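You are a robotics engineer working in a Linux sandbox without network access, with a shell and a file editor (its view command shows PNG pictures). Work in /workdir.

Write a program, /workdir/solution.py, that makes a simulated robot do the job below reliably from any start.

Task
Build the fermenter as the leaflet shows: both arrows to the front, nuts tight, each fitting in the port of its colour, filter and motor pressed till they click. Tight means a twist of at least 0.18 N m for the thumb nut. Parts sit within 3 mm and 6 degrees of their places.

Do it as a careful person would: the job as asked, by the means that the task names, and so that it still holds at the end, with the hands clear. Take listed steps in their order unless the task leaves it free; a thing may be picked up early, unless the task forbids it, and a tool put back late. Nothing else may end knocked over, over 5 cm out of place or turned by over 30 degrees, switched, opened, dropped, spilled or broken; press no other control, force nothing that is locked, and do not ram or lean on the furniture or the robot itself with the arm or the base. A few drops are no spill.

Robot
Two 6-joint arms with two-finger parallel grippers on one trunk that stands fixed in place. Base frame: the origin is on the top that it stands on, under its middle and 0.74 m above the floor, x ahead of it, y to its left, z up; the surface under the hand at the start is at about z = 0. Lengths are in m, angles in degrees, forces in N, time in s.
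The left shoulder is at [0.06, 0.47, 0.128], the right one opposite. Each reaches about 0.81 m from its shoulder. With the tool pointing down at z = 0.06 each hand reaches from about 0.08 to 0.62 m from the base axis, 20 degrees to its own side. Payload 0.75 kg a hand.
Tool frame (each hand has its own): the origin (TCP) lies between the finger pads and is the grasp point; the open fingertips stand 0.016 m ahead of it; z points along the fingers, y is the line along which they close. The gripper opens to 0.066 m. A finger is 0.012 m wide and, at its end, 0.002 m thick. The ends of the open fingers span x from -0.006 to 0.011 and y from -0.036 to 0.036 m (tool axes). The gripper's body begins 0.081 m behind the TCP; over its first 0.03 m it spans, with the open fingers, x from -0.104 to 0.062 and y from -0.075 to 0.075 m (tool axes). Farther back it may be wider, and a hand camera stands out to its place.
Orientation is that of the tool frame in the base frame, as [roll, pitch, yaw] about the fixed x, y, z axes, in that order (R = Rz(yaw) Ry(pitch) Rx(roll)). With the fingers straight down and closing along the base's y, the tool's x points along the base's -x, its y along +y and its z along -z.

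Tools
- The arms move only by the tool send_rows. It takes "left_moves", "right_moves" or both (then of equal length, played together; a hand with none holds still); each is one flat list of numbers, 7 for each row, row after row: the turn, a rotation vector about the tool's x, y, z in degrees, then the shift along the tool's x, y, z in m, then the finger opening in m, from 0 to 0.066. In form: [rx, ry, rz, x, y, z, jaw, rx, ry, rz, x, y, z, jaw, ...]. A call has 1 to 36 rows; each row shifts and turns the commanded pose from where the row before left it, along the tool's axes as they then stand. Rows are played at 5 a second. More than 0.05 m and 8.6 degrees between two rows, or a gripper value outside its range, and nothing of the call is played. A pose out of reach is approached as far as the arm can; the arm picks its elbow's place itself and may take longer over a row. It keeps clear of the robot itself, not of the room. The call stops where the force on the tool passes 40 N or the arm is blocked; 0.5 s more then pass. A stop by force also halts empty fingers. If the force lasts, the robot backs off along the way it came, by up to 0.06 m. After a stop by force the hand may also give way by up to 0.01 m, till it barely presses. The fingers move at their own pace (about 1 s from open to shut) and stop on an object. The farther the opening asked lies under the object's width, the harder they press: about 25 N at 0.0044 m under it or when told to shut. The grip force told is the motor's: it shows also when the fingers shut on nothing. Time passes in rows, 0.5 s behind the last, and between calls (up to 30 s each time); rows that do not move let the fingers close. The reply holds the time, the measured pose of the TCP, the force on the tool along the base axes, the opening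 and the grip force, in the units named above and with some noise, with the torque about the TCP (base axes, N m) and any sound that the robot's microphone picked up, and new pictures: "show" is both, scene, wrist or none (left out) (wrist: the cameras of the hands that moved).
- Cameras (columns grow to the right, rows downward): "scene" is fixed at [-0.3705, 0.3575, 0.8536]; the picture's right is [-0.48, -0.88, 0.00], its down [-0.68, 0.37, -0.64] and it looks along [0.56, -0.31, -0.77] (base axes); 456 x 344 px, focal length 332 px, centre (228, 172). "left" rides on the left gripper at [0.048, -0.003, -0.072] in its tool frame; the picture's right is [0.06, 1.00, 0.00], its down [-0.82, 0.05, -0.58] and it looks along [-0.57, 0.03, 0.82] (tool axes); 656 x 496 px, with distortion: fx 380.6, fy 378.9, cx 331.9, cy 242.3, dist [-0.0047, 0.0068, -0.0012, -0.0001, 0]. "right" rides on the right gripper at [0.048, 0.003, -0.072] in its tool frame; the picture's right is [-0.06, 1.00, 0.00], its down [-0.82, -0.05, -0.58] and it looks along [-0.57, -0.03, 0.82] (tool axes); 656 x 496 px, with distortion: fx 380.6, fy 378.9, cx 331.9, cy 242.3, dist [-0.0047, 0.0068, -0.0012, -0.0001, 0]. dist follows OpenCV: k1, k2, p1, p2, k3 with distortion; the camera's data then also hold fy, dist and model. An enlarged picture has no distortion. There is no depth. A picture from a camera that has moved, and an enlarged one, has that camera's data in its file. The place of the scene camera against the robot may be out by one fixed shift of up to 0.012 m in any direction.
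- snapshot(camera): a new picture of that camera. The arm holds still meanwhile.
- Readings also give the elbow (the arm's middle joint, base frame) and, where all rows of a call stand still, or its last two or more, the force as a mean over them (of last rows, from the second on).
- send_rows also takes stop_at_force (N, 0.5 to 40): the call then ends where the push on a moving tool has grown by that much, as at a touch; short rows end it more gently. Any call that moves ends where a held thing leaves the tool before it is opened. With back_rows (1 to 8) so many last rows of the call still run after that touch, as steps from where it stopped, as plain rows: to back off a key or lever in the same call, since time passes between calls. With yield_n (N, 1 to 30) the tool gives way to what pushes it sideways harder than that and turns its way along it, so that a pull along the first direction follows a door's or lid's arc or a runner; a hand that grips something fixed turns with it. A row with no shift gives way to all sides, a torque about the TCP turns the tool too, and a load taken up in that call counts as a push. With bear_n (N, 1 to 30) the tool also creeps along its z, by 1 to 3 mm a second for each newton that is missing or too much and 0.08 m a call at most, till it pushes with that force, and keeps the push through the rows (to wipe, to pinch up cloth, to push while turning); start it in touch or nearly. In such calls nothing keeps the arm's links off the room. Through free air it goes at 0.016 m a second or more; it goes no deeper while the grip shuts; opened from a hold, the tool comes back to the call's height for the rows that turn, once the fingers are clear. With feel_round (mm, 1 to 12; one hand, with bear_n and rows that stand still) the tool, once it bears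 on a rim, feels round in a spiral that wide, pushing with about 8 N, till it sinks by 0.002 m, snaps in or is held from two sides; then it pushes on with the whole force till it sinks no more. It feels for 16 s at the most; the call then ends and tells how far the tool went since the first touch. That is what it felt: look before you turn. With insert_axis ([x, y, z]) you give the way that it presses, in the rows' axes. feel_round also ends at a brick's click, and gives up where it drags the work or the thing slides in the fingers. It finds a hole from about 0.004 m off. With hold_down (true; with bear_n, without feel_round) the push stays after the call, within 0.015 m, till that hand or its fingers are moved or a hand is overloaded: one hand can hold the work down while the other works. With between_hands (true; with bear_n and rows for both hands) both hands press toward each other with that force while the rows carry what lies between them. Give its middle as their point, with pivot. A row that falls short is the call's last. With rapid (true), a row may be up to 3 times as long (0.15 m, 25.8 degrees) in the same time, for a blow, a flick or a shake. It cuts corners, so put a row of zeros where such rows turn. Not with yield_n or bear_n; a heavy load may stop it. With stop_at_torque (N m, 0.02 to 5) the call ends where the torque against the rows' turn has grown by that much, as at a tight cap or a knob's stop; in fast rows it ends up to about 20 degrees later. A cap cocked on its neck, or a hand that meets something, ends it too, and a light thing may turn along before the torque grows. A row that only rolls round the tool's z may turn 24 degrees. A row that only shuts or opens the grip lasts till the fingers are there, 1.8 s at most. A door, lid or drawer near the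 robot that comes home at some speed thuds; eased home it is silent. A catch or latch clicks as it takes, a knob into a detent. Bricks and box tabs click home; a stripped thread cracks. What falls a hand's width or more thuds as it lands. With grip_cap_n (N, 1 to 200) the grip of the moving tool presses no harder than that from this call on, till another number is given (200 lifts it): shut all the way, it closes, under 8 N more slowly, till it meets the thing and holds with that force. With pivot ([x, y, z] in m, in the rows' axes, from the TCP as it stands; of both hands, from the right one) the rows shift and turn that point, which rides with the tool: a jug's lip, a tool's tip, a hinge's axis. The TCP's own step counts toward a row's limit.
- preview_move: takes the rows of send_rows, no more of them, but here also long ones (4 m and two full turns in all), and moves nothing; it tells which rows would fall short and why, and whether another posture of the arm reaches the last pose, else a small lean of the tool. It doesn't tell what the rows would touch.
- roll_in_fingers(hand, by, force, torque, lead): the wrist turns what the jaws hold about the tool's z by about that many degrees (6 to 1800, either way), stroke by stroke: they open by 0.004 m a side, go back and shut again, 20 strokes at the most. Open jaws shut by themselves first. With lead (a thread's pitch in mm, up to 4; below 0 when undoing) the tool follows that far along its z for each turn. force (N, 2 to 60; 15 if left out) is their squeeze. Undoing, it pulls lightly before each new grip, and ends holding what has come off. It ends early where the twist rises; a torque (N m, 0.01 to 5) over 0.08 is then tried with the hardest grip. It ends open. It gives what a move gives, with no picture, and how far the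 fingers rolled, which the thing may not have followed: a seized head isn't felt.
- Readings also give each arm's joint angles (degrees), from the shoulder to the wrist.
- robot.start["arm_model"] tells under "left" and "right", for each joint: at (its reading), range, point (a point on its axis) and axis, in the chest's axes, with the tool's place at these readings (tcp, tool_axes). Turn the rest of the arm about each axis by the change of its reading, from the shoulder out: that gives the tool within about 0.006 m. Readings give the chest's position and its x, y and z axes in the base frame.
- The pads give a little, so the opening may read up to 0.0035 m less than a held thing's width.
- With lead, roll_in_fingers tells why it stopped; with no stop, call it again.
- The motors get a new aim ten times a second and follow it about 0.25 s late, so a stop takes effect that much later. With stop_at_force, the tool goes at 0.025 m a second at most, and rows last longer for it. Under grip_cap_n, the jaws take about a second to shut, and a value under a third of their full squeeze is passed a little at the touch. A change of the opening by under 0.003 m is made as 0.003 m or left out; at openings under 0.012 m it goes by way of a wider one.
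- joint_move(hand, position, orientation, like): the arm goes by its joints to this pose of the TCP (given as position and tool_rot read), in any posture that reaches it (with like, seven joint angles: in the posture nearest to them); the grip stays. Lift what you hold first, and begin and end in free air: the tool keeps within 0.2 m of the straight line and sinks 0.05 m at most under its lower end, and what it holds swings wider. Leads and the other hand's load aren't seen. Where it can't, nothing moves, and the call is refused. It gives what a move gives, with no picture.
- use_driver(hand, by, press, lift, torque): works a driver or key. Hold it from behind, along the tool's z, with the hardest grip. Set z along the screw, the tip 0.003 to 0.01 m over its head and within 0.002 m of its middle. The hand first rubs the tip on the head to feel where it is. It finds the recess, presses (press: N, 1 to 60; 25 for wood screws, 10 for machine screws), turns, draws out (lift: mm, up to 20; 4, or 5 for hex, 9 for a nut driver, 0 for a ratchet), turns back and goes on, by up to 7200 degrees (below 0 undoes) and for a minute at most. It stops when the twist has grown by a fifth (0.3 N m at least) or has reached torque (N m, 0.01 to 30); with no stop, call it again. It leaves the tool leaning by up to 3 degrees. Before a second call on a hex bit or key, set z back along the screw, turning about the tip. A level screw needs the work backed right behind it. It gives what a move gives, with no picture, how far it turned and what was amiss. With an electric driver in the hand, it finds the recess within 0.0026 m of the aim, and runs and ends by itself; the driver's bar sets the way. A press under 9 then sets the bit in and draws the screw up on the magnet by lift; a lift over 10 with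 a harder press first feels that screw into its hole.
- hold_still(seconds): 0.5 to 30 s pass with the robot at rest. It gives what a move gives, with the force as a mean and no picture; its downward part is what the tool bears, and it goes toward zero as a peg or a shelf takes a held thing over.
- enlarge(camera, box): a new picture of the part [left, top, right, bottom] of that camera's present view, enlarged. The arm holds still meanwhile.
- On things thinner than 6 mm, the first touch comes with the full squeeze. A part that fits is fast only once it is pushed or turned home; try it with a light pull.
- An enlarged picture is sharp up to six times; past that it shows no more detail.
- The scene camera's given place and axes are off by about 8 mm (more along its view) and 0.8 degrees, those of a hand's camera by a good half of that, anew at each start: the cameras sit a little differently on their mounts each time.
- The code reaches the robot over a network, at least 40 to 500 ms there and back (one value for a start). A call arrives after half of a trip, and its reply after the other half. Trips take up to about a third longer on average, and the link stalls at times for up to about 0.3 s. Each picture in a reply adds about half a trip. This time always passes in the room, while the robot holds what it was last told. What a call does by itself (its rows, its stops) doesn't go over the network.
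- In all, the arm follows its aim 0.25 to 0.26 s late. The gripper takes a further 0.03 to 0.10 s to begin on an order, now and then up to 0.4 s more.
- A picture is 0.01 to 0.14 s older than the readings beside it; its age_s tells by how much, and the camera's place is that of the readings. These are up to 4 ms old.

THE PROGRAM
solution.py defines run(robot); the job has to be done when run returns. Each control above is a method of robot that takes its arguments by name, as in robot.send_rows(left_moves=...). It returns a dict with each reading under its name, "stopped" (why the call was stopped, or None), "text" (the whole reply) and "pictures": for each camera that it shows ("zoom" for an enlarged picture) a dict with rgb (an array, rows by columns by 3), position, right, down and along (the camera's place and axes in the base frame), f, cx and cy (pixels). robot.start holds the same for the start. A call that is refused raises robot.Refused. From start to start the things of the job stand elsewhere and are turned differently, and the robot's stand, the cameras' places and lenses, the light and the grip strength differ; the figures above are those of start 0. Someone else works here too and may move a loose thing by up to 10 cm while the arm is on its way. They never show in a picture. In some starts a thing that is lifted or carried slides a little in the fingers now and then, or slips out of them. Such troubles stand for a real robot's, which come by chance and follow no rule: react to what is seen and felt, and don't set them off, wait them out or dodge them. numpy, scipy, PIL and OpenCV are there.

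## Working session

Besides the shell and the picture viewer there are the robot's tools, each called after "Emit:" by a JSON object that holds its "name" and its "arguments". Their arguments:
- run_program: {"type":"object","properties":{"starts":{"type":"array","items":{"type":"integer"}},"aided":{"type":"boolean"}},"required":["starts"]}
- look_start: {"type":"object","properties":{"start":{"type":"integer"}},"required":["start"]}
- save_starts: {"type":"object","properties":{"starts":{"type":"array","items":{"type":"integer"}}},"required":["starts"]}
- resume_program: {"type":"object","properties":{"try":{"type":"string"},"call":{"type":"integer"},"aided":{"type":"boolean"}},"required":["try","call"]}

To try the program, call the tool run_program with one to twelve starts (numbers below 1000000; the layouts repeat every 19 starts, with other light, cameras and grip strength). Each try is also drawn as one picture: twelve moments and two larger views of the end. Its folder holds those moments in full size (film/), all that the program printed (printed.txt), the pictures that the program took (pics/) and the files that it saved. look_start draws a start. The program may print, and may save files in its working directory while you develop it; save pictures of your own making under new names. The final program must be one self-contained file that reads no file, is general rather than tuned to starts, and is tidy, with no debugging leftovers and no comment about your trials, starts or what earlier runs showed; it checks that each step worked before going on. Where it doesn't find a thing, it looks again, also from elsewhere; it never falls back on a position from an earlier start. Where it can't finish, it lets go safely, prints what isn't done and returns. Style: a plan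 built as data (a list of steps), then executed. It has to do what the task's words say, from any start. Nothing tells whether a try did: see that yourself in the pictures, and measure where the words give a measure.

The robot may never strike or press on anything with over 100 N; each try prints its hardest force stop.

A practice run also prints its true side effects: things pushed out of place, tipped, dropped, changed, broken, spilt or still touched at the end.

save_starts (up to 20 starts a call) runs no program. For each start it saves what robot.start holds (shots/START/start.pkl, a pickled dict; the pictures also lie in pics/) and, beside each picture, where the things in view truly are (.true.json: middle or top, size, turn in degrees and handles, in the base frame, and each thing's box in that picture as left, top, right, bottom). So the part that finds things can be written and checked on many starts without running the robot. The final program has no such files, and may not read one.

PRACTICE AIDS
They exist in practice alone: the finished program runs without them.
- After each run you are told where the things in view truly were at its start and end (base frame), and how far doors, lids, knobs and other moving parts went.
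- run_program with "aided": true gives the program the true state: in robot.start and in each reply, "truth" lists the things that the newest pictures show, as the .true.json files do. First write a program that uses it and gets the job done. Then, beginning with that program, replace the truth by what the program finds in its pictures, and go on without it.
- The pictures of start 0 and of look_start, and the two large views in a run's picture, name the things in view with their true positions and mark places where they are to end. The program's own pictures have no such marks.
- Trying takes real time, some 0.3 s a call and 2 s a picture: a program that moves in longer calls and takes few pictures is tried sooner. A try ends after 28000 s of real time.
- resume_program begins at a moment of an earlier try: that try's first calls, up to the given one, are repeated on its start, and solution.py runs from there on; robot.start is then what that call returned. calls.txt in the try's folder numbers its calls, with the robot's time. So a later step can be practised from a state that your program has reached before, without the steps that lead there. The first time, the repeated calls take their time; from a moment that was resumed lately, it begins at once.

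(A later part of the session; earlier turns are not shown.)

```bash
cd /workdir && wc -l src/*.py && cat src/10_head.py src/20_fit.py src/30_parts.py
```

```text
  105 src/10_head.py
  248 src/20_fit.py
  157 src/30_parts.py
  148 src/40_kin.py
  157 src/45_room.py
  152 src/50_arm.py
  242 src/60_bench.py
   67 src/63_seed.py
  104 src/65_find.py
  382 src/70_job.py
   57 src/80_plan.py
 1819 total
"""Builds the fermenter of the leaflet with two soft arms.

The arms' readings are only roughly true, so every grasp and every insertion
is steered by the hand cameras: edge models of the parts are fitted to the
pictures, which tells both where the hand is and how a part sits in it.
Lengths are in metres; angles are in degrees unless a name says otherwise.
"""
from contextlib import suppress
from functools import cache
from typing import NamedTuple

import cv2
import numpy as np
from numpy.linalg import inv, norm
from scipy.ndimage import map_coordinates, minimum_filter1d
from scipy.sparse.csgraph import shortest_path
from scipy.spatial.transform import Rotation

# ------------------------------------------------------------------ geometry

X, Y, Z = np.eye(3)


def unit(v):
    return v / np.maximum(norm(v, axis=-1, keepdims=True), 1e-12)


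def rot(radians):
    return cv2.Rodrigues(np.array(radians, float))[0]


def rotvec(R):
    return Rotation.from_matrix(R[:3, :3]).as_rotvec()


def rx(angle):
    return rot(X * np.radians(angle))


def ry(angle):
    return rot(Y * np.radians(angle))


def rz(angle):
    return rot(Z * np.radians(angle))


def pose(R=np.eye(3), p=(0, 0, 0)):
    T = np.eye(4)
    T[:3, :3], T[:3, 3] = R[:3, :3], p
    return T


def shift(x=0.0, y=0.0, z=0.0):
    return pose(p=(x, y, z))


def apply(T, points):
    return np.asarray(points, float) @ T[:3, :3].T + T[:3, 3]


def twist(T):
    """A pose as six numbers: its rotation vector (radians) and its shift."""
    return np.r_[rotvec(T), T[:3, 3]]


def untwist(v):
    return pose(rot(v[:3]), v[3:])


def wrap(angle):
    return (angle + 180) % 360 - 180


def heading(v):
    return np.degrees(np.arctan2(v[1], v[0]))


def angle_between(a, b):
    return np.degrees(np.arctan2(norm(np.cross(a, b)), np.dot(a, b)))


def swing(a, b):
    """The least rotation that turns direction a into direction b."""
    return rot(unit(np.cross(a, b)) * np.radians(angle_between(a, b)))


def adjoint(T):
    """Carries a small twist from the frame T into the frame that T is given in."""
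    A = np.zeros((6, 6))
    A[:3, :3] = A[3:, 3:] = T[:3, :3]
    A[3:, :3] = np.cross(T[:3, 3], T[:3, :3].T).T
    return A


def spread(turn, move):
    """Covariance of a twist from its spreads in degrees and metres."""
    return np.diag(np.r_[np.radians(turn) * np.ones(3), move * np.ones(3)] ** 2)


def carry(T, covariance):
    """A twist's covariance, carried from the frame T into the frame that T is given in."""
    return adjoint(T) @ covariance @ adjoint(T).T



# --------------------------------------------------------------- edge models

# The step in Lab colour that is met on going into a face of each kind.
KEYS = {
    "any": (0, 0, 0), "dark": (-1, 0, 0), "bright": (1, 0, 0),
    "red": (0, 0.85, 0.53), "green": (0, -0.87, 0.5), "blue": (0, 0.25, -0.97),
    "yellow": (0, 0, 1), "brass": (0, 0.22, 0.97), "teal": (0, -0.93, -0.36),
}


class Solid:
    """Upright drums (x, y, low, high, radius), blocks (two corners) and flat rings (z, inner, outer)."""

    def __init__(self, drums=(), blocks=(), rings=()):
        self.drums, self.blocks, self.rings = list(drums), list(blocks), list(rings)

    def hides(self, points, eye, margin):
        """Which points lie behind or in the solid, grown by margin."""
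        ray = eye - points
        ray[np.abs(ray) < 1e-9] = 1e-9
        hidden = np.zeros(len(points), bool)
        for *at, low, high, radius in self.drums:
            ends = (np.array([[low - margin], [high + margin]]) - points[:, 2]) / ray[:, 2]
            first, last = np.maximum(ends.min(0), 0), np.minimum(ends.max(0), 1)
            off = points[:, :2] - at
            nearest = np.clip(-np.sum(off * ray[:, :2], 1) / np.sum(ray[:, :2] ** 2, 1), first, last)
            hidden |= (first < last) & (norm(off + nearest[:, None] * ray[:, :2], axis=1) < radius + margin)
        for low, high in self.blocks:
            ends = (np.array([np.subtract(low, margin), np.add(high, margin)])[:, None] - points) / ray
            hidden |= np.maximum(ends.min(0).max(1), 0) < np.minimum(ends.max(0).min(1), 1)
        for z, inner, outer in self.rings:
            t = (z - points[:, 2]) / ray[:, 2]
            r = norm(points[:, :2] + t[:, None] * ray[:, :2], axis=1)
            hidden |= (t > 1e-3) & (t < 1) & (r > inner - margin) & (r < outer + margin)
        return hidden

    def distance(self, points):
        gaps = [np.stack([np.hypot(points[..., 0] - x, points[..., 1] - y) - radius,
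                          np.abs(points[..., 2] - (low + high) / 2) - (high - low) / 2], -1)
                for x, y, low, high, radius in self.drums]
        gaps += [np.maximum(low - points, points - high) for low, high in self.blocks]
        return np.min([norm(np.maximum(gap, 0), axis=-1) + np.minimum(gap.max(-1), 0) for gap in gaps], axis=0)

    def balls(self):
        """Balls (x, y, z, radius) that fill the drums."""
        balls = []
        for x, y, low, high, radius in self.drums:
            size = min(radius, (high - low) / 2)
            for z in np.linspace(low + size, high - size, 1 + int(np.ceil((high - low - 2 * size) / 0.012))):
                for a in np.linspace(0, 2 * np.pi, 1 + int(np.ceil(12 * (1 - size / radius))), endpoint=False):
                    balls.append((x + (radius - size) * np.cos(a), y + (radius - size) * np.sin(a), z, size))
        return np.array(balls)


class Shape:
    """The edges of a part, and the solid that hides some of them, in the part's frame."""

    def __init__(self):
        self.edges = np.zeros((0, 15))  # point, tangent, way into the keyed face, key, side from which it shows
        self.walls, self.solid = [], Solid()

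    def add(self, points, tangents, inward, key, side=(0, 0, 0)):
        self.edges = np.vstack([self.edges, np.hstack(np.broadcast_arrays(points, tangents, inward, KEYS[key], side))])

    def circle(self, at, z, radius, key="any", n=32, half=0, arc=(0, 360), inward=None):
        """A level circle; half is 1 for only its near side, -1 for only its far side."""
        a = np.radians(arc[0] + (arc[1] - arc[0]) * (np.arange(n) + 0.5) / n)
        out = np.c_[np.cos(a), np.sin(a), 0 * a]
        self.add(np.r_[at, z] + radius * out, np.cross(Z, out), -out if inward is None else inward, key, half * out)

    def line(self, a, b, key="any", n=10, up=Z):
        """A straight edge; seen from above, its keyed face lies on its left."""
        a, b = np.array(a, float), np.array(b, float)
        along = unit(b - a)
        self.add(a + np.outer((np.arange(n) + 0.5) / n, b - a), along, np.cross(up, along), key)

    def cylinder(self, at, low, high, radius, key="any", n=10):
        """An upright solid cylinder, with n samples on either outline of its wall."""
        self.walls.append((np.array(at, float), low, high, radius, key, n))
        self.solid.drums.append((*at, low, high, radius))

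    def outline(self, eye):
        """The edge samples that a camera at eye can see."""
        rows = [self.edges]
        for at, low, high, radius, key, n in self.walls:
            to_eye = eye[:2] - at
            opening = np.arccos(min(1.0, radius / max(norm(to_eye), 1e-9)))
            for side in (-1, 1):
                a = np.arctan2(to_eye[1], to_eye[0]) + side * opening
                out = np.array([np.cos(a), np.sin(a), 0])
                row = np.tile(np.r_[np.r_[at, 0] + radius * out, Z, -out, KEYS[key], 0, 0, 0], (n, 1))
                row[:, 2] = low + (high - low) * (np.arange(n) + 0.5) / max(n, 1)
                rows.append(row)
        edges = np.vstack(rows)
        facing = np.sum((eye - edges[:, :3]) * edges[:, 12:], axis=1) >= 0
        return edges[facing & ~self.solid.hides(edges[:, :3], eye, -0.0003)]


class View:
    """One picture, free of distortion, ready for edge searches."""

    def __init__(self, picture):
        f = picture["f"]
        self.K = np.array([[f, 0, picture["cx"] - 0.5], [0, picture.get("fy", f), picture["cy"] - 0.5], [0, 0, 1]])
        self.rgb = np.ascontiguousarray(picture["rgb"], np.uint8)
        if picture.get("dist") is not None:
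            self.rgb = cv2.undistort(self.rgb, self.K, np.array(picture["dist"], float))
        self.size = np.array(self.rgb.shape[1::-1])
        self.lab = cv2.cvtColor(cv2.GaussianBlur(self.rgb.astype(np.float32) / 255, (0, 0), 0.8), cv2.COLOR_RGB2Lab)
        self.fine = [cv2.Sobel(self.lab, -1, 1 - k, k, scale=1 / 8) for k in (0, 1)]
        self.coarse = [cv2.GaussianBlur(slope, (0, 0), 1.5) for slope in self.fine]
        axes = np.array([picture["right"], picture["down"], picture["along"]], float).T
        self.told = pose(Rotation.from_matrix(axes).as_matrix(), picture["position"])
        self.place = self.told
        self.blind = np.zeros(self.rgb.shape[:2], bool)
        self.screens = []  # solids that may stand in front, each with the camera's pose in its frame

    def project(self, points):
        points = np.asarray(points, float)
        return points[..., :2] / np.maximum(points[..., 2:], 1e-3) * np.diag(self.K)[:2] + self.K[:2, 2]

    def ray(self, pixel):
        pixel = np.asarray(pixel, float)
        flat = (pixel - self.K[:2, 2]) / np.diag(self.K)[:2]
        return unit(np.concatenate([flat, np.ones(flat.shape[:-1] + (1,))], axis=-1))

    def pixel(self, points):
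        """Where points of the base frame show."""
        return self.project(apply(inv(self.place), points))

    def ground(self, pixel, z):
        """The point of the base frame at height z that a pixel shows."""
        ray = self.ray(pixel) @ self.place[:3, :3].T
        return self.place[:3, 3] + ray * (z - self.place[2, 3]) / np.minimum(ray[..., 2:], -1e-3)

    def shows(self, pixels):
        inside = np.all((pixels > 3) & (pixels < self.size - 4), axis=-1)
        at = np.clip(np.rint(pixels), 0, self.size - 1).astype(int)
        return inside & ~self.blind[at[..., 1], at[..., 0]]

    def unhidden(self, points):
        """Which points of the camera's frame show in the picture, with nothing in front."""
        seen = (points[:, 2] > 0.02) & self.shows(self.project(points))
        for screen, into in self.screens:
            seen &= ~screen.hides(apply(into, points), into[:3, 3], 0.0015)
        return seen

    def sees(self, point):
        return self.unhidden(apply(inv(self.place), [point]))[0]

    def samples(self, shape, T):
        """Visible edge samples of a shape at pose T: point, pixel, inward normal, key."""
        edges = shape.outline(inv(T)[:3, 3])
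        edges = edges[self.unhidden(apply(T, edges[:, :3]))]
        points = apply(T, edges[:, :3])
        pixels = self.project(points)
        along = self.project(points + 1e-4 * edges[:, 3:6] @ T[:3, :3].T) - pixels
        inward = self.project(points + 1e-4 * edges[:, 6:9] @ T[:3, :3].T) - pixels
        normals = unit(along[:, ::-1] * (1, -1))
        normals[np.sum(normals * inward, 1) < 0] *= -1
        return edges[:, :3], pixels, normals, edges[:, 9:12]

    def steps(self, slopes, pixels, normals, keys, stretch):
        """How sharply the colour steps as keyed along a stretch of edge, for several pixels of each sample."""
        along, across = (normals[:, ::-1] * (1, -1))[:, None], 0
        for offset in stretch:
            at = (pixels + offset * along).astype(np.float32)
            for slope, share in zip(slopes, normals.T.astype(np.float32) / len(stretch)):
                across += cv2.remap(slope, at, None, cv2.INTER_LINEAR) * share[:, None, None]
        keyed = np.einsum("nmc,nc->nm", across, keys.astype(np.float32))
        return np.where(keys.any(1)[:, None], np.maximum(keyed, 0), np.abs(across[..., 0])) * self.shows(pixels)


class Fit:
    """A shape's pose in a camera's frame, with how well the picture bears it out."""

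    def __init__(self, T, weight=np.zeros((6, 6)), hits=0, count=0):
        self.T, self.weight, self.hits, self.count = T, weight, hits, count
        self.share = hits / max(count, 1)
        self.merit = hits * self.share ** 2

    def good(self, share=0.5, hits=25):
        return self.share >= share and self.hits >= hits

    def refuted(self):
        """Whether enough of the shape is in view to tell that it isn't there."""
        return self.count >= 20 and self.share < 0.3 or self.count >= 60 and self.share < 0.5


def sensitivity(view, T, points, normals):
    """Pixels that each sample moves along its normal for a twist of the shape."""
    seen = apply(T, points)
    pull = normals * np.diag(view.K)[:2] / seen[:, 2:]
    pull = np.c_[pull, -np.sum(pull * seen[:, :2], 1) / seen[:, 2]] @ T[:3, :3]
    return np.c_[np.cross(points, pull), pull]


def nearest_edges(view, pixels, normals, keys, width):
    """For each sample, the offset of the likeliest edge along its normal, and its strength."""
    offsets = np.arange(-2.5 * width - 1, 2.5 * width + 1.01, 0.5)
    line = pixels[:, None] + offsets[:, None] * normals[:, None]
    step = view.steps(view.fine, line, normals, keys, (-3, -1.5, 0, 1.5, 3))
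    before, here, after = step[:, :-2], step[:, 1:-1], step[:, 2:]
    strength = here ** 2 / (here ** 2 + 2.0 ** 2) * ((here > before) & (here >= after) & (here > 0.6))
    best = np.arange(len(pixels)), np.argmax(strength * np.exp(-0.5 * (offsets[1:-1] / width) ** 2), axis=1)
    bend = np.minimum(before[best] - 2 * here[best] + after[best], -1e-6)
    return offsets[1:-1][best[1]] + np.clip(0.25 * (before[best] - after[best]) / bend, -0.25, 0.25), strength[best]


def refine(view, shape, guess, doubt, T, widths=(6, 4, 3, 2, 2, 1.4, 1, 1, 0.8)):
    """Pulls a shape from T onto the picture's edges; doubt is the guess's covariance in the camera's frame."""
    prior = inv(carry(inv(guess), doubt))
    for width in widths:
        points, pixels, normals, keys = view.samples(shape, T)
        if len(points) < 8:
            return Fit(guess)
        offset, strength = nearest_edges(view, pixels, normals, keys, width)
        J, away, step = sensitivity(view, T, points, normals), twist(inv(guess) @ T), np.zeros(6)
        for _ in range(4):
            trust = np.sqrt(strength) / (1 + ((offset - J @ step) / width) ** 2) ** 2 / (1.5 * width) ** 2
            weight = (J.T * trust) @ J
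            step = np.linalg.solve(weight + prior, (J.T * trust) @ offset - prior @ away)
        T = T @ untwist(step)
    hits = np.sum((np.abs(offset - J @ step) < 0.9) & (strength > 0.2))
    return Fit(T, weight, int(hits), len(points))


def match(view, shape, guesses, doubt, reach, tries=4):
    """Slides a shape over the picture, up to reach pixels from each guess, and refines its best places."""
    line = 2.5 * np.arange(-round(reach / 2.5), round(reach / 2.5) + 1)
    moves, places = np.stack(np.meshgrid(line, line), -1).reshape(-1, 2), []
    for guess in guesses:
        _, pixels, normals, keys = view.samples(shape, guess)
        if len(pixels) < 8:
            continue
        some, middle = slice(None, None, 1 + len(pixels) // 200), pixels.mean(0)
        step = view.steps(view.coarse, pixels[some, None] + moves, normals[some], keys[some], (-2, 2))
        score = (np.mean(step / (step + 1.2), 0) - 0.2) * len(pixels) ** 0.3
        for _ in range(tries):
            move = moves[np.argmax(score)]
            places.append((score.max(), guess, middle, move))
            score[norm(moves - move, axis=1) < 7] = -9
    fits = [refine(view, shape, guess, doubt, pose(guess, swing(view.ray(at), view.ray(at + move)) @ guess[:3, 3]))
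            for score, guess, at, move in sorted(places, key=lambda place: -place[0])[:tries] if score > -9]
    return max(fits, key=lambda fit: fit.merit, default=Fit(guesses[0]))



# ----------------------------------------------------------------- the parts
# Each part has its axis along z. The stand's and the plate's arrows point along
# -y. A fitting has its origin where its collar rests on the plate or holder.

AXIS = (0.0, 0.0)
STAND_BASE, VESSEL_FLOOR, RIM, STUD_TOP, STUD_OUT = 0.030, 0.036, 0.138, 0.159, 0.078
PLATE_TOP, BOSS_TOP, PORT_OUT = 0.008, 0.034, 0.034
SHAFT_TOP, NUT_TOP, MOTOR_TOP, CAP_TOP, FILTER_TOP, HOLDER_TOP = 0.146, 0.0172, 0.077, 0.030, 0.0227, 0.104
PORTS = {colour: rz(angle)[:2, 0] * PORT_OUT
         for colour, angle in dict(yellow=18, dark=90, green=162, red=234, blue=306).items()}
SLOTS = {name: np.array([0.055 * i, 0.028 * j]) for name, (i, j) in dict(
    red=(1, 1), blue=(0, 1), green=(-1, -1), yellow=(0, -1), filter=(1, -1), condenser=(-1, 1)).items()}
NUTS = ("first nut", "second nut")
COLOURS = dict(green="green", yellow="yellow", blue="blue", red="red", condenser="dark", filter="bright",
               motor="teal", **dict.fromkeys(NUTS, "brass"))
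RODS = dict(yellow=(0.080, 0.003), blue=(0.085, 0.006), red=(0.085, 0.006), green=(0.090, 0.003),
            condenser=(0.020, 0.006))  # length and radius


def add_arrow(shape, tip, z):
    corners = [(0, -tip, z), (0.009, 0.012 - tip, z), (-0.009, 0.012 - tip, z)]
    for k in range(3):
        shape.line(corners[k - 1], corners[k], "dark", 6)


def add_flange(shape, top, lug_end, lug_side):
    """The round flange with two lugs that the stand and the plate share."""
    for side in (0, 180):
        shape.circle(AXIS, top, 0.06, n=44, arc=(side + 13, side + 167))
        lug = np.array([[0.061, -lug_side, top], [lug_end, -lug_side, top],
                        [lug_end, lug_side, top], [0.061, lug_side, top]]) @ rz(side).T
        for a, b in zip(lug, lug[1:]):
            shape.line(a, b, n=8)
        shape.solid.blocks.append((lug.min(0) - 0.008 * Z, lug.max(0)))


def stand_shape():
    shape = Shape()
    corners = np.array([[-0.095, -0.08, 0], [0.095, -0.08, 0], [0.095, 0.08, 0], [-0.095, 0.08, 0]])
    for a, b in zip(corners, np.roll(corners, -1, 0)):
        points, along = a + np.outer(np.linspace(0.06, 0.94, 24), b - a), unit(b - a)
        inward = np.cross(Z, along)
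        shape.add(points + 0.0008 * inward + STAND_BASE * Z, along, inward, "bright", inward)
    add_arrow(shape, 0.074, STAND_BASE)
    add_flange(shape, RIM, 0.086, 0.008)
    shape.cylinder(AXIS, STAND_BASE, RIM - 0.016, 0.052, n=0)
    shape.circle(AXIS, RIM, 0.051, n=48, half=-1)
    shape.circle(AXIS, RIM - 0.003, 0.048, n=64)
    shape.solid.rings += [(RIM, 0.051, 0.06), (RIM - 0.003, 0.048, 0.06), (RIM - 0.008, 0.048, 0.06)]
    for x in (-STUD_OUT, STUD_OUT):
        shape.cylinder((x, 0), STAND_BASE, RIM - 0.008, 0.006, n=14)
        shape.circle((x, 0), STAND_BASE, 0.006, n=10, half=1)
        shape.cylinder((x, 0), RIM, STUD_TOP - 0.002, 0.003, n=5)
    return shape


def plate_shape():
    shape = Shape()
    for colour, bore in dict(yellow=0.0034, dark=0.0073, green=0.0032, red=0.0061, blue=0.0061).items():
        shape.circle(PORTS[colour], PLATE_TOP, 0.0133, colour, 40)
        shape.circle(PORTS[colour], PLATE_TOP, bore, n=14)
    add_flange(shape, PLATE_TOP, 0.090, 0.012)
    add_arrow(shape, 0.057, PLATE_TOP)
    shape.cylinder(AXIS, 0, PLATE_TOP, 0.06, n=0)
    shape.cylinder(AXIS, PLATE_TOP, BOSS_TOP - 0.001, 0.013, n=6)
    shape.circle(AXIS, PLATE_TOP, 0.013, n=20, half=1)
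    for x in (-STUD_OUT, STUD_OUT):
        shape.circle((x, 0), PLATE_TOP, 0.0036, n=10)
    return shape


def shaft_shape():
    shape = Shape()
    shape.circle(AXIS, 0.004, 0.047, n=72)
    shape.circle(AXIS, 0.004, 0.040, n=60)
    shape.cylinder(AXIS, 0.075, SHAFT_TOP - 0.005, 0.005, n=18)
    shape.circle(AXIS, SHAFT_TOP, 0.0025, n=10, half=-1)
    shape.cylinder(AXIS, 0.02, 0.065, 0.019, n=0)
    return shape


def nut_shape():
    shape = Shape()
    shape.cylinder(AXIS, 0.0058, NUT_TOP, 0.0136, "brass", 4)
    shape.circle(AXIS, NUT_TOP, 0.0133, "brass", 64, half=-1)
    shape.circle(AXIS, NUT_TOP, 0.0133, n=48, half=1)
    shape.circle(AXIS, 0.0058, 0.0136, "brass", 64, half=1)
    for z in (0, NUT_TOP):
        shape.circle(AXIS, z, 0.0033, n=20)
    shape.solid = Solid(rings=[(NUT_TOP, 0.0027, 0.05)])
    return shape


def motor_shape():
    shape = Shape()
    shape.cylinder(AXIS, 0.024, MOTOR_TOP - 0.004, 0.018, "teal", 28)
    shape.cylinder(AXIS, 0, 0.024, 0.018, n=10)
    shape.circle(AXIS, 0.024, 0.018, "teal", 64, half=1, inward=Z)
    shape.circle(AXIS, 0, 0.018, n=48)
    shape.circle(AXIS, MOTOR_TOP, 0.016, n=32)
    return shape


def leaflet_shape():
    shape, sheet = Shape(), pose(rx(61), (0, -0.1, 0.007))
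    outline = [(-0.21, 0.28), (-0.21, 0), (0.21, 0), (0.21, 0.28)]
    picture = [(0.06, 0.012), (0.14, 0.012), (0.14, 0.081), (0.06, 0.081), (0.06, 0.012)]
    for corners, key in ((outline, "bright"), (picture, "dark"), ([(0, 0.01), (0, 0.27)], "any"),
                         ([(-0.2, 0.098), (0.2, 0.098)], "any")):
        corners = apply(sheet, np.c_[corners, np.zeros(len(corners))])
        for a, b in zip(corners, corners[1:]):
            shape.line(a, b, key, int(norm(b - a) / 0.006), sheet[:3, 2])
    return shape


def add_head(shape, name, at=AXIS, z=0.0):
    """What shows of a fitting above the plate or the holder."""
    if name == "condenser":
        shape.cylinder(at, z, z + 0.058, 0.0114, "dark", 20)
        shape.circle(at, z, 0.0114, "dark", 36, half=1)
        shape.circle(at, z + 0.058, 0.0114, "dark", 20, half=-1)
        shape.cylinder(at, z, z + 0.074, 0.005, n=0)
    elif name == "filter":
        shape.cylinder(at, z, z + 0.014, 0.007, n=5)
        shape.circle(at, z, 0.007, n=20, half=1)
        shape.cylinder(at, z + 0.014, z + FILTER_TOP, 0.0125, n=4)
        shape.circle(at, z + 0.014, 0.0125, n=32, half=1)
        shape.circle(at, z + FILTER_TOP, 0.0125, "bright", 44)
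        shape.cylinder(at, z, z + 0.035, 0.003, n=0)
    else:
        shape.cylinder(at, z, z + CAP_TOP - 0.001, 0.0099, name, 12)
        shape.circle(at, z + 0.0003, 0.0099, name, 32, half=1)
        shape.circle(at, z + CAP_TOP - 0.001, 0.0099, name, 32, half=-1)
        shape.cylinder(at, z, z + 0.040, 0.0035, n=0)
    return shape


def fitting_shape(name):
    shape = add_head(Shape(), name)
    if name in RODS:
        length, radius = RODS[name]
        shape.cylinder(AXIS, 0.004 - length, 0, radius, n=int(length / 0.003))
        shape.circle(AXIS, -length, radius - 0.002, n=12, half=1)
    return shape


def holder_shape(stock):
    shape = Shape()
    corners = np.array([[-1, -1, 0], [1, -1, 0], [1, 1, 0], [-1, 1, 0]]) * (0.085, 0.055, 0) + HOLDER_TOP * Z
    for k in range(4):
        shape.line(corners[k - 1], corners[k], n=28)
    for name in stock:
        add_head(shape, name, SLOTS[name], HOLDER_TOP)
    return shape
```

```bash
cd /workdir && cat src/40_kin.py src/45_room.py src/50_arm.py
```

```text
# ---------------------------------------------------------------- kinematics
# Joints: waist, shoulder, elbow, forearm roll, wrist pitch, wrist roll.

UPPER_ARM, FOREARM, HAND, UPPER_ARM_SET = 0.30594, 0.3, 0.1997, 78.69
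JOINT_LOW = np.array([-170, -100, 35, -120, 15, -170])
JOINT_HIGH = np.array([170, 66, 158, 120, 122, 170])


def euler(order, *angles):
    return Rotation.from_euler(order, np.stack(angles, -1), degrees=True).as_matrix()


def links(shoulder, q):
    """Elbow, wrist, the forearm's axes and the tool pose, for one posture or many."""
    q = np.asarray(q, float).T
    forearm = euler("ZY", q[0], q[1] + q[2] - 90)
    elbow = shoulder + UPPER_ARM * euler("ZY", q[0], q[1] - UPPER_ARM_SET)[..., 0]
    wrist = elbow + FOREARM * forearm[..., 0]
    T = np.zeros(q.shape[1:] + (4, 4))
    T[..., :3, :3] = forearm @ euler("XYX", *q[3:]) @ ry(90)
    T[..., :3, 3], T[..., 3, 3] = wrist + HAND * T[..., :3, 2], 1
    return elbow, wrist, forearm, T


def forward(shoulder, q):
    return links(shoulder, q)[3]


def backward(shoulder, T):
    """The joints for one tool pose or many; out of reach, the elbow comes out straight."""
    wrist = T[..., :3, 3] - HAND * T[..., :3, 2] - shoulder
    span = np.clip(norm(wrist, axis=-1), 0.02, UPPER_ARM + FOREARM - 1e-6)
    waist = np.degrees(np.arctan2(wrist[..., 1], wrist[..., 0]))
    rise = np.degrees(np.arctan2(wrist[..., 2], norm(wrist[..., :2], axis=-1)))
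    upper = rise + np.degrees(np.arccos((UPPER_ARM ** 2 + span ** 2 - FOREARM ** 2) / (2 * UPPER_ARM * span)))
    lower = rise - np.degrees(np.arccos((FOREARM ** 2 + span ** 2 - UPPER_ARM ** 2) / (2 * FOREARM * span)))
    hand = np.swapaxes(euler("ZY", waist, -lower), -1, -2) @ T[..., :3, :3] @ ry(-90)
    arm = np.stack([waist, UPPER_ARM_SET - upper, 90 - UPPER_ARM_SET + upper - lower], -1)
    return np.concatenate([arm, Rotation.from_matrix(hand).as_euler("XYX", degrees=True)], -1)


def joint_twists(shoulder, q):
    """The twist in the base frame for a radian of each joint, as columns."""
    elbow, wrist, forearm, T = links(shoulder, q)
    axes = np.array([Z, forearm[:, 1], forearm[:, 1], forearm[:, 0], (forearm @ rx(q[3]))[:, 1], T[:3, 2]])
    return np.c_[axes, np.cross([shoulder, shoulder, elbow, wrist, wrist, wrist], axes)].T


class ArmModel:
    """Turns an arm's readings into true poses, by errors that Calibration estimates."""

    # Spreads of the errors: six joint offsets, a twist of the base, a twist of the camera.
    SPREAD = np.r_[np.radians([0.7, 0.3, 0.4, 2.2, 2.5, 2.2, 0.3, 0.3, 0.01]), 0.007, 0.004, 0.002,
                   np.radians([0.35, 0.35, 0.35]), 0.004, 0.004, 0.004]

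    def __init__(self, shoulder, mount):
        self.shoulder, self.nominal_mount, self.errors = shoulder, mount, np.zeros(18)

    def base(self):
        return shift(*self.shoulder) @ untwist(self.errors[6:12]) @ shift(*-self.shoulder)

    def mount(self):
        return self.nominal_mount @ untwist(self.errors[12:])

    def tool(self, q):
        return self.base() @ forward(self.shoulder, q + np.degrees(self.errors[:6]))

    def joints(self, T):
        return backward(self.shoulder, inv(self.base()) @ T) - np.degrees(self.errors[:6])

    def camera(self, q):
        """The camera's pose, and its twist in the base frame for a unit of each error."""
        place = self.tool(q) @ self.mount()
        joints = joint_twists(self.shoulder, q + np.degrees(self.errors[:6]))
        return place, np.hstack([joints, adjoint(shift(*self.shoulder)), adjoint(place)])


def tempered(weight, floor):
    """A fit's weight, made no surer than the covariance floor allows."""
    return weight @ inv(3 * np.eye(6) + floor @ weight)


class Calibration:
    """Estimates both arms' errors from all sightings of level things of known height."""

    def __init__(self, models):
        self.models, self.marks, self.sightings, self.finger_fits = models, [], [], []
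        self.covariance = np.diag(np.tile(ArmModel.SPREAD, len(models)) ** 2)

    def columns(self, model):
        return slice(18 * self.models.index(model), 18 * self.models.index(model) + 18)

    def doubt(self, model, q):
        """Covariance of a camera's pose, in the base frame."""
        J = model.camera(q)[1]
        return J @ self.covariance[self.columns(model), self.columns(model)] @ J.T

    def add_fingers(self, model, fit):
        self.finger_fits.append((model, fit.T, tempered(fit.weight, spread(0.5, 0.0003))))
        self.solve()

    def add_sighting(self, model, q, mark, fit):
        """Takes in a fit of a thing; gives the thing's mark, a new one if it has none or has been moved."""
        weight = tempered(fit.weight, spread(0.1, 0.0002))
        if mark is not None:
            miss, J, _ = self.equation(model, q, mark, fit.T, weight)
            if miss @ weight @ inv(np.eye(6) + J @ self.covariance @ J.T @ weight) @ miss > 60:
                mark = None
        if mark is None:
            mark, T = len(self.marks), model.camera(q)[0] @ fit.T
            self.marks.append(pose(rz(heading(T[:, 0])), (*T[:2, 3], 0)))
        self.sightings.append((model, q, mark, fit.T, weight))
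        self.solve()
        return mark

    def equation(self, model, q, mark, T, weight):
        """How far a sighting misses its mark, and how that changes with each unknown."""
        first, (place, moves) = 18 * len(self.models), model.camera(q)
        J = np.zeros((6, first + 3 * len(self.marks)))
        J[:, self.columns(model)] = -adjoint(inv(self.marks[mark])) @ moves
        J[2:5, first + 3 * mark:first + 3 * mark + 3] = np.eye(3)
        return twist(inv(place @ T) @ self.marks[mark]), J, weight

    def equations(self, size):
        for sighting in self.sightings:
            yield self.equation(*sighting)
        for model, T, weight in self.finger_fits:
            J = np.zeros((6, size))
            J[:, self.columns(model)][:, 12:] = -adjoint(model.mount())
            yield twist(inv(model.mount() @ T)), J, weight

    def solve(self):
        first = 18 * len(self.models)
        prior = np.r_[np.tile(ArmModel.SPREAD, len(self.models)), np.ones(3 * len(self.marks))] ** -2
        for tolerance in (1e3, 100, 15, 15):
            normal = np.diag(prior)
            pull = -prior * np.concatenate([m.errors for m in self.models] + [np.zeros(3 * len(self.marks))])
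            for miss, J, weight in self.equations(len(prior)):
                weight = weight / (1 + miss @ weight @ miss / tolerance)
                normal += J.T @ weight @ J
                pull -= J.T @ weight @ miss
            step = np.linalg.solve(normal, pull)
            for model in self.models:
                model.errors = model.errors + step[self.columns(model)]
            self.marks = [T @ untwist(np.r_[0, 0, s, 0]) for T, s in zip(self.marks, step[first:].reshape(-1, 3))]
        self.covariance = inv(normal)

# ------------------------------------------------------- the hand and the room

OPEN = 0.066
PAD = np.array([0, 0, 0.008])  # the middle of the pads' touch, in the tool frame
TILTS, SPINS = np.arange(-110, 111, 10), np.arange(0, 360, 10)
ROUGH_HAND = np.array([(0, 0, -0.02, 0.055), (0, 0, -0.095, 0.08), (-0.085, 0, -0.12, 0.04), (0, 0, -0.16, 0.045)])
# Points of the hand, each with the distance that it must keep from its shoulder's axis.
OFF_SHOULDER = [(0, 0, 0, 0.128), (0, 0, -0.093, 0.138), (0, -0.075, -0.093, 0.122), (0, 0.075, -0.093, 0.122)]
FINGER_EDGE = np.array([[0.0135, 0.0188, -0.015], [0.0086, 0.0019, 0.016], [0.0086, 0, 0.016],
                        [-0.001, 0, 0.016], [-0.024, 0.0065, -0.035]])


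def finger_edge(width, side):
    """A finger's outline as the hand's own camera sees it, in the tool frame."""
    return (FINGER_EDGE + width / 2 * Y) * (1, side, 1)


def finger_shape(width):
    shape = Shape()
    for side in (-1, 1):
        edge = finger_edge(width, side)
        for a, b, inward, n in zip(edge, edge[1:], (-side * Y, -X, side * Y, side * Y), (24, 2, 12, 24)):
            shape.add(a + np.outer((np.arange(n) + 0.5) / n, b - a), unit(b - a), inward, "dark")
    return shape


def finger_mask(view, mount, width):
    """The pixels that the fingers and their carriages cover."""
    mask = np.zeros(view.blind.shape, np.uint8)
    for side in (-1, 1):
        edge = view.project(apply(inv(mount), finger_edge(width, side)))
        carriage = edge[0] + (edge[1] - edge[0]) * 0.05
        root = edge[3] + (edge[4] - edge[3]) * 3
        border = side * 10 * view.size[0]
        outline = [(border, carriage[1]), carriage, *edge[1:], root, (border, root[1])]
        cv2.fillPoly(mask, [np.rint(outline).astype(np.int32)], 1)
    return cv2.dilate(mask, np.ones((9, 9))) > 0


def hand_solid(width):
    """The hand as it blocks the other camera's view, in the tool frame."""
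    blocks = [((-0.045, -0.075, -0.2), (0.065, 0.075, -0.075))]
    for low, high, back, front, thick in ((-0.006, 0.0115, 0.005, 0.016, 0.006), (-0.015, 0.017, -0.015, 0.005, 0.019),
                                          (-0.029, 0.026, -0.08, -0.015, 0.028)):
        for y in (width / 2, -width / 2 - thick):
            blocks.append(((low, y, back), (high, y + thick, front)))
    return Solid(blocks=blocks)


def hand_balls(width):
    """Balls (x, y, z, radius) that fill the hand, in the tool frame."""
    balls = [(0.052, 0, -0.08, 0.015), (-0.095, 0, -0.119, 0.03), (-0.06, 0, -0.13, 0.024),
             (-0.005, 0, -0.135, 0.04), (0, 0, -0.175, 0.04)]
    balls += [(x, y, -0.093, 0.018) for x in (-0.027, 0.010) for y in np.linspace(-0.06, 0.06, 7)]
    for back in (-0.0148, -0.011, -0.006, 0, 0.008, 0.018, 0.03, 0.043, 0.056, 0.069):
        half = np.interp(back, [-0.016, 0.042, 0.075], [0.001, 0.0123, 0.014])
        low = np.interp(back, [-0.016, 0.035, 0.056], [-0.001, -0.024, -0.029])
        high = np.interp(back, [-0.016, 0.048], [0.0086, 0.0255])
        balls += [(x, side * (width / 2 + half), -back, half)
                  for x in np.linspace(low + half, high - half, 3) for side in (-1, 1)]
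    return np.array(balls)


def arm_balls(shoulder, postures, carried):
    """Centres and radii of the balls of an arm in many postures, with those its tool carries."""
    elbow, wrist, _, T = links(shoulder, postures)
    along = np.linspace(0.2, 1, 5)[:, None]
    centres = np.concatenate([shoulder + along * (elbow - shoulder)[:, None],
                              elbow[:, None] + along * (wrist - elbow)[:, None],
                              carried[:, :3] @ np.swapaxes(T[:, :3, :3], 1, 2) + T[:, None, :3, 3]], axis=1)
    return centres, np.r_[np.full(10, 0.045), carried[:, 3]]


def resting_poses(bulk):
    """The poses in which a turned solid can rest on a level top, with its axis leaning toward x."""
    rims = np.array([(z, radius) for *_, low, high, radius in bulk.drums for z in (low, high)])
    masses = [(high - low) * radius for *_, low, high, radius in bulk.drums]
    middle, leans = np.average(rims[:, 0], weights=np.repeat(masses, 2)), np.arange(0, 180, 0.25)
    heights = ((rims - (middle, 0)) @ (-np.cos(np.radians(leans)), np.sin(np.radians(leans)))).max(0)
    stable = (heights == minimum_filter1d(heights, 81)) & (leans < 135) & ((leans > 0) | (rims.min() == 0))
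    return [pose(ry(lean), height * Z) @ shift(z=-middle) for lean, height in zip(leans[stable], heights[stable])]


class Thing:
    """A part or an obstacle, and where it was last seen."""

    def __init__(self, name, shape, bulk, hold=0.0, radius=0.0, T=None):
        self.name, self.shape, self.bulk, self.T = name, shape, bulk, T
        self.hold, self.radius = hold, radius  # where along its axis it is gripped, and its radius there
        heights = [z for drum in bulk.drums for z in drum[2:4]] + [end[2] for block in bulk.blocks for end in block]
        self.tip, self.top = min(heights), max(heights)
        self.attitudes = resting_poses(bulk) if name in COLOURS else [pose()]
        self.mark, self.lost, self.clicked = None, T is None, False
        self.not_at = []  # places where a close look did not find it

    def levelled(self, T):
        """A pose with its axis set to the nearest slope at which the thing can rest."""
        slope = min([1] + [rest[2, 2] for rest in self.attitudes], key=lambda slope: abs(slope - T[2, 2]))
        true = unit(T[:3, 2] * (1, 1, 0)) * np.sqrt(1 - slope ** 2) + slope * Z
        return pose(swing(T[:3, 2], true) @ T[:3, :3], T[:3, 3])

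    def short(self):
        """The way from a grip back to where the fingers are clear of the part."""
        return shift(z=self.hold - self.top - 0.016)

    def grips(self):
        """Tool poses in the part's frame, for each tilt against its axis and each spin about it."""
        return np.array([[pose(rz(spin) @ ry(180 - tilt), self.hold * Z) @ shift(*-PAD) for spin in SPINS]
                         for tilt in TILTS])


def turned(*drums):
    """A solid of drums (low, high, radius) on one axis."""
    return Solid([(*AXIS, *drum) for drum in drums])


def fitting(name):
    drums = dict(condenser=[(0, 0.060, 0.0114), (0.060, 0.074, 0.005)],
                 filter=[(0, 0.014, 0.007), (0.014, FILTER_TOP, 0.0125), (FILTER_TOP, 0.035, 0.003)]
                 ).get(name, [(0, CAP_TOP, 0.01), (CAP_TOP, 0.040, 0.003)])
    hold, radius = dict(condenser=(0.044, 0.0114), filter=(0.0155, 0.0125)).get(name, (0.016, 0.01))
    if name in RODS:
        drums.append((-RODS[name][0], 0, RODS[name][1]))
    return Thing(name, fitting_shape(name), turned(*drums), hold, radius)


def fixtures(shoulders):
    """The robot's trunk and feet, and the bounds of the bench, along which other people's things stand."""
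    trunk = Solid([(*AXIS, 0, 0.1, 0.052)] + [(0.016 - 0.3 * z, 0, z, z + 0.05, 0.03) for z in np.arange(0.1, 0.6, 0.05)])
    foot = turned((0, 0.025, 0.105), (0, 0.09, 0.075), (0, 0.16, 0.055))
    bounds = Solid(blocks=[((0.6, -1, 0), (1, 1, 1)), ((0.51, -1, 0), (1, 1, 0.11)), ((-1, -1, 0), (-0.08, 1, 0.03)),
                           ((-1, 0.66, 0), (1, 1, 1)), ((-1, -1, 0), (1, -0.66, 1))])
    return [Thing("trunk", None, trunk, T=pose()), Thing("bounds", None, bounds, T=pose()),
            *(Thing("foot", None, foot, T=shift(*shoulder[:2])) for shoulder in shoulders)]


def inventory():
    stand, plate = turned((0, RIM, 0.06)), turned((0, PLATE_TOP, 0.06), (PLATE_TOP, BOSS_TOP, 0.013))
    stand.blocks.append(((-0.095, -0.083, 0), (0.095, 0.08, 0.03)))
    for x in (-STUD_OUT, STUD_OUT):
        stand.drums += [(x, 0, 0, RIM, 0.011), (x, 0, RIM, STUD_TOP, 0.003)]
        plate.drums.append((x, 0, 0, PLATE_TOP, 0.015))
    shaft = turned((0, 0.006, 0.047), (0, 0.07, 0.022), (0.07, SHAFT_TOP, 0.005))
    nut = turned((0, 0.006, 0.007), (0.006, NUT_TOP, 0.0135))
    board = [((-0.21, -0.105 + 0.14 * k / 8, 0), (0.21, 0.1, 0.27 * (k + 1) / 8)) for k in range(8)]
    things = [
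        Thing("stand", stand_shape(), stand),
        Thing("holder", holder_shape(SLOTS), Solid(blocks=[((-0.085, -0.055, 0), (0.085, 0.055, HOLDER_TOP))])),
        Thing("leaflet", leaflet_shape(), Solid(blocks=board)),
        Thing("shaft", shaft_shape(), shaft, 0.12, 0.005),
        Thing("plate", plate_shape(), plate, 0.021, 0.013),
        Thing("motor", motor_shape(), turned((0, MOTOR_TOP, 0.018), (MOTOR_TOP, 0.083, 0.006)), 0.058, 0.018),
        *(Thing(name, nut_shape(), nut, 0.013, 0.0135) for name in NUTS),
        *map(fitting, SLOTS)]
    return {thing.name: thing for thing in things}


# ------------------------------------------------------------------- an arm


class Trouble(Exception):
    """A step did not go as it should."""


def eased(count):
    """Shares of a way, for so many rows, that start and end gently."""
    return (1 - np.cos(np.pi * np.arange(1, count + 1) / count)) / 2


def between(A, B, shares):
    """Poses on the straight way from A to B."""
    turn = rotvec(inv(A) @ B)
    return np.array([pose(A[:3, :3] @ rot(s * turn), A[:3, 3] + s * (B - A)[:3, 3]) for s in shares])


def steps_between(poses):
    """The turns (degrees) and shifts that lead from each pose to the next."""
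    steps = inv(poses[:-1]) @ poses[1:]
    return np.c_[np.degrees(Rotation.from_matrix(steps[:, :3, :3]).as_rotvec()), steps[:, :3, 3]]


class Arm:
    """Brings one tool to true poses in spite of its joints' sag and friction."""

    SAG = np.array([0, -0.7, -0.5, 0, 0, 0])  # how far a joint's command lies from where it comes to
    STIFFNESS = np.radians([43, 265, 227, 78, 37, 10])  # N m a degree

    def __init__(self, robot, side):
        self.robot, self.side, self.jaw, self.heard = robot, side, OPEN, ""
        self.balks = []  # postures in which the robot would not go on
        self.part, self.held = None, None  # the part in the fingers, and its pose in the tool frame
        self.shoulder = np.add(robot.start["chest position"], robot.start["arm_model"][side]["point"][1])
        self.read(robot.start)
        self.first_view = View(robot.start["pictures"][side])
        self.model = ArmModel(self.shoulder, inv(forward(self.shoulder, self.q)) @ self.first_view.told)
        self.sag, self.aim = self.SAG, self.q + self.SAG

    def read(self, reply):
        R = Rotation.from_euler("xyz", reply[self.side + "_tool_rot"], degrees=True).as_matrix()
        self.q = backward(self.shoulder, pose(R, reply[self.side + "_position"]))
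        self.width = reply[self.side + "_width"]
        self.torque = np.array(reply[self.side + "_torque"])
        self.heard += str(reply.get("heard") or "")
        return reply

    def tool(self):
        return self.model.tool(self.q)

    def friction(self):
        """How far beyond its sag each joint's command must lie before it moves."""
        reach = norm((apply(self.tool(), -0.12 * Z) - self.shoulder)[:2])
        return np.array([0.25 * reach, 1.75 * max(reach - 0.09, 0.05), 0.3, 0.05, 0.06, 0])

    def miss(self, T, point):
        """The way from a point of the tool frame to where the pose T has it."""
        return apply(T, point) - apply(self.tool(), point)

    def send(self, rows, **options):
        rows = np.c_[rows, np.full(len(rows), self.jaw)]
        reply = self.read(self.robot.send_rows(**{self.side + "_moves": rows.ravel().tolist()}, **options))
        if reply["stopped"]:
            self.aim = self.q
        if self.part and self.width < 0.6 * self.part.radius:
            part, self.part = self.part, None
            part.lost, part.T = True, shift(*self.tool()[:2, 3], -1)
            raise Trouble(f"the {part.name} slipped from the fingers")
        if "out of reach" in reply["text"]:
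            self.aim = self.q + self.sag
            self.balks.append(self.q)
            raise Trouble(f"the {self.side} arm cannot reach where it should")
        return reply

    def grip(self, jaw, **options):
        self.jaw = min(jaw, OPEN)
        return self.send(np.zeros((1, 6)), **options)

    def roll(self, angle, **options):
        """Turns the tool about its own axis."""
        count = int(np.ceil(abs(angle) / 23 + 1e-6))
        self.aim = self.aim + (0, 0, 0, 0, 0, angle)
        return self.send(np.outer([1] * count + [0], (0, 0, angle / count, 0, 0, 0)), **options)

    def play(self, aims):
        """Commands the joints to one aim after the other."""
        rows, self.aim = steps_between(forward(self.shoulder, np.vstack([self.aim, aims]))), aims[-1]
        for part in np.array_split(rows, int(np.ceil(len(rows) / 36))):
            reply = self.send(part)
            if reply["stopped"]:
                break
        return reply

    def follow(self, postures, free=True):
        """Leads the joints through postures; in free air it also learns their present sag."""
        before, lead, aims, anchor, friction = self.q, self.aim - self.q, [], self.q, self.friction()
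        for posture in postures:
            moving = np.abs(posture - anchor) > 0.05
            lead = np.where(moving, self.sag + friction * np.sign(posture - anchor), lead)
            anchor = np.where(moving, posture, anchor)
            aims.append(anchor + lead)
        stopped = self.play(aims)["stopped"]
        if stopped:
            self.balks.append(self.q)
            passed = np.argmin(norm(postures - self.q, axis=1))
            self.play(np.linspace(self.q, (postures[passed - 3] if passed > 2 else before) + self.sag, 8))
            raise Trouble(f"the {self.side} arm was {stopped}")
        if free:
            lag, way, friction = self.aim - self.q, np.sign(lead - self.sag), self.friction()
            dragged = ((self.q - before) * way > 0.06) & (np.abs(self.q - before) < 8)
            self.sag = np.where(dragged, lag - way * friction, np.clip(self.sag, lag - friction, lag + friction))

    def line(self, T, pace=0.012, free=True):
        """Goes straight to a pose, at a mean of pace metres a row."""
        step = twist(inv(self.tool()) @ T)
        count = int(np.ceil(max(norm(step[3:]) / pace, np.degrees(norm(step[:3])) / 4, 1)))
        self.follow(self.model.joints(between(self.tool(), T, [*eased(count), 1])), free)

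    def move(self, way, pace=0.004, free=True):
        self.line(shift(*way) @ self.tool(), pace, free)

    def settle(self, T, point, within=0.0006):
        """Corrects until a point of the tool frame is where the pose T has it, unless something is in the way."""
        if np.degrees(norm(rotvec(inv(T) @ self.tool()))) > 0.8:
            self.line(T)
        sags = []
        for _ in range(8):
            miss = self.miss(T, point)
            miss[2] *= abs(miss[2]) > 0.002
            if norm(miss) < within:
                return
            self.move(miss)
            sags.append(self.sag)
            if np.abs(self.sag - sags[0]).max() > 1.4:
                self.sag = sags[0]
                self.relax()
                break
        if norm(self.miss(T, point)) > 0.004:
            raise Trouble(f"the {self.side} arm does not get where it should")

    def relax(self):
        self.play([self.q + self.sag] * 2)

    def press(self, force, point):
        """Bears down with so many newtons at a point of the tool frame that rests on something."""
        wrench = np.r_[np.cross(apply(self.tool(), point), -force * Z), -force * Z]
        torques = joint_twists(self.shoulder, self.q).T @ wrench
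        aim = self.q + self.sag + torques / self.STIFFNESS + 0.7 * self.friction() * np.tanh(torques)
        return self.play(self.aim + np.outer([*eased(4), 1], aim - self.aim))
```

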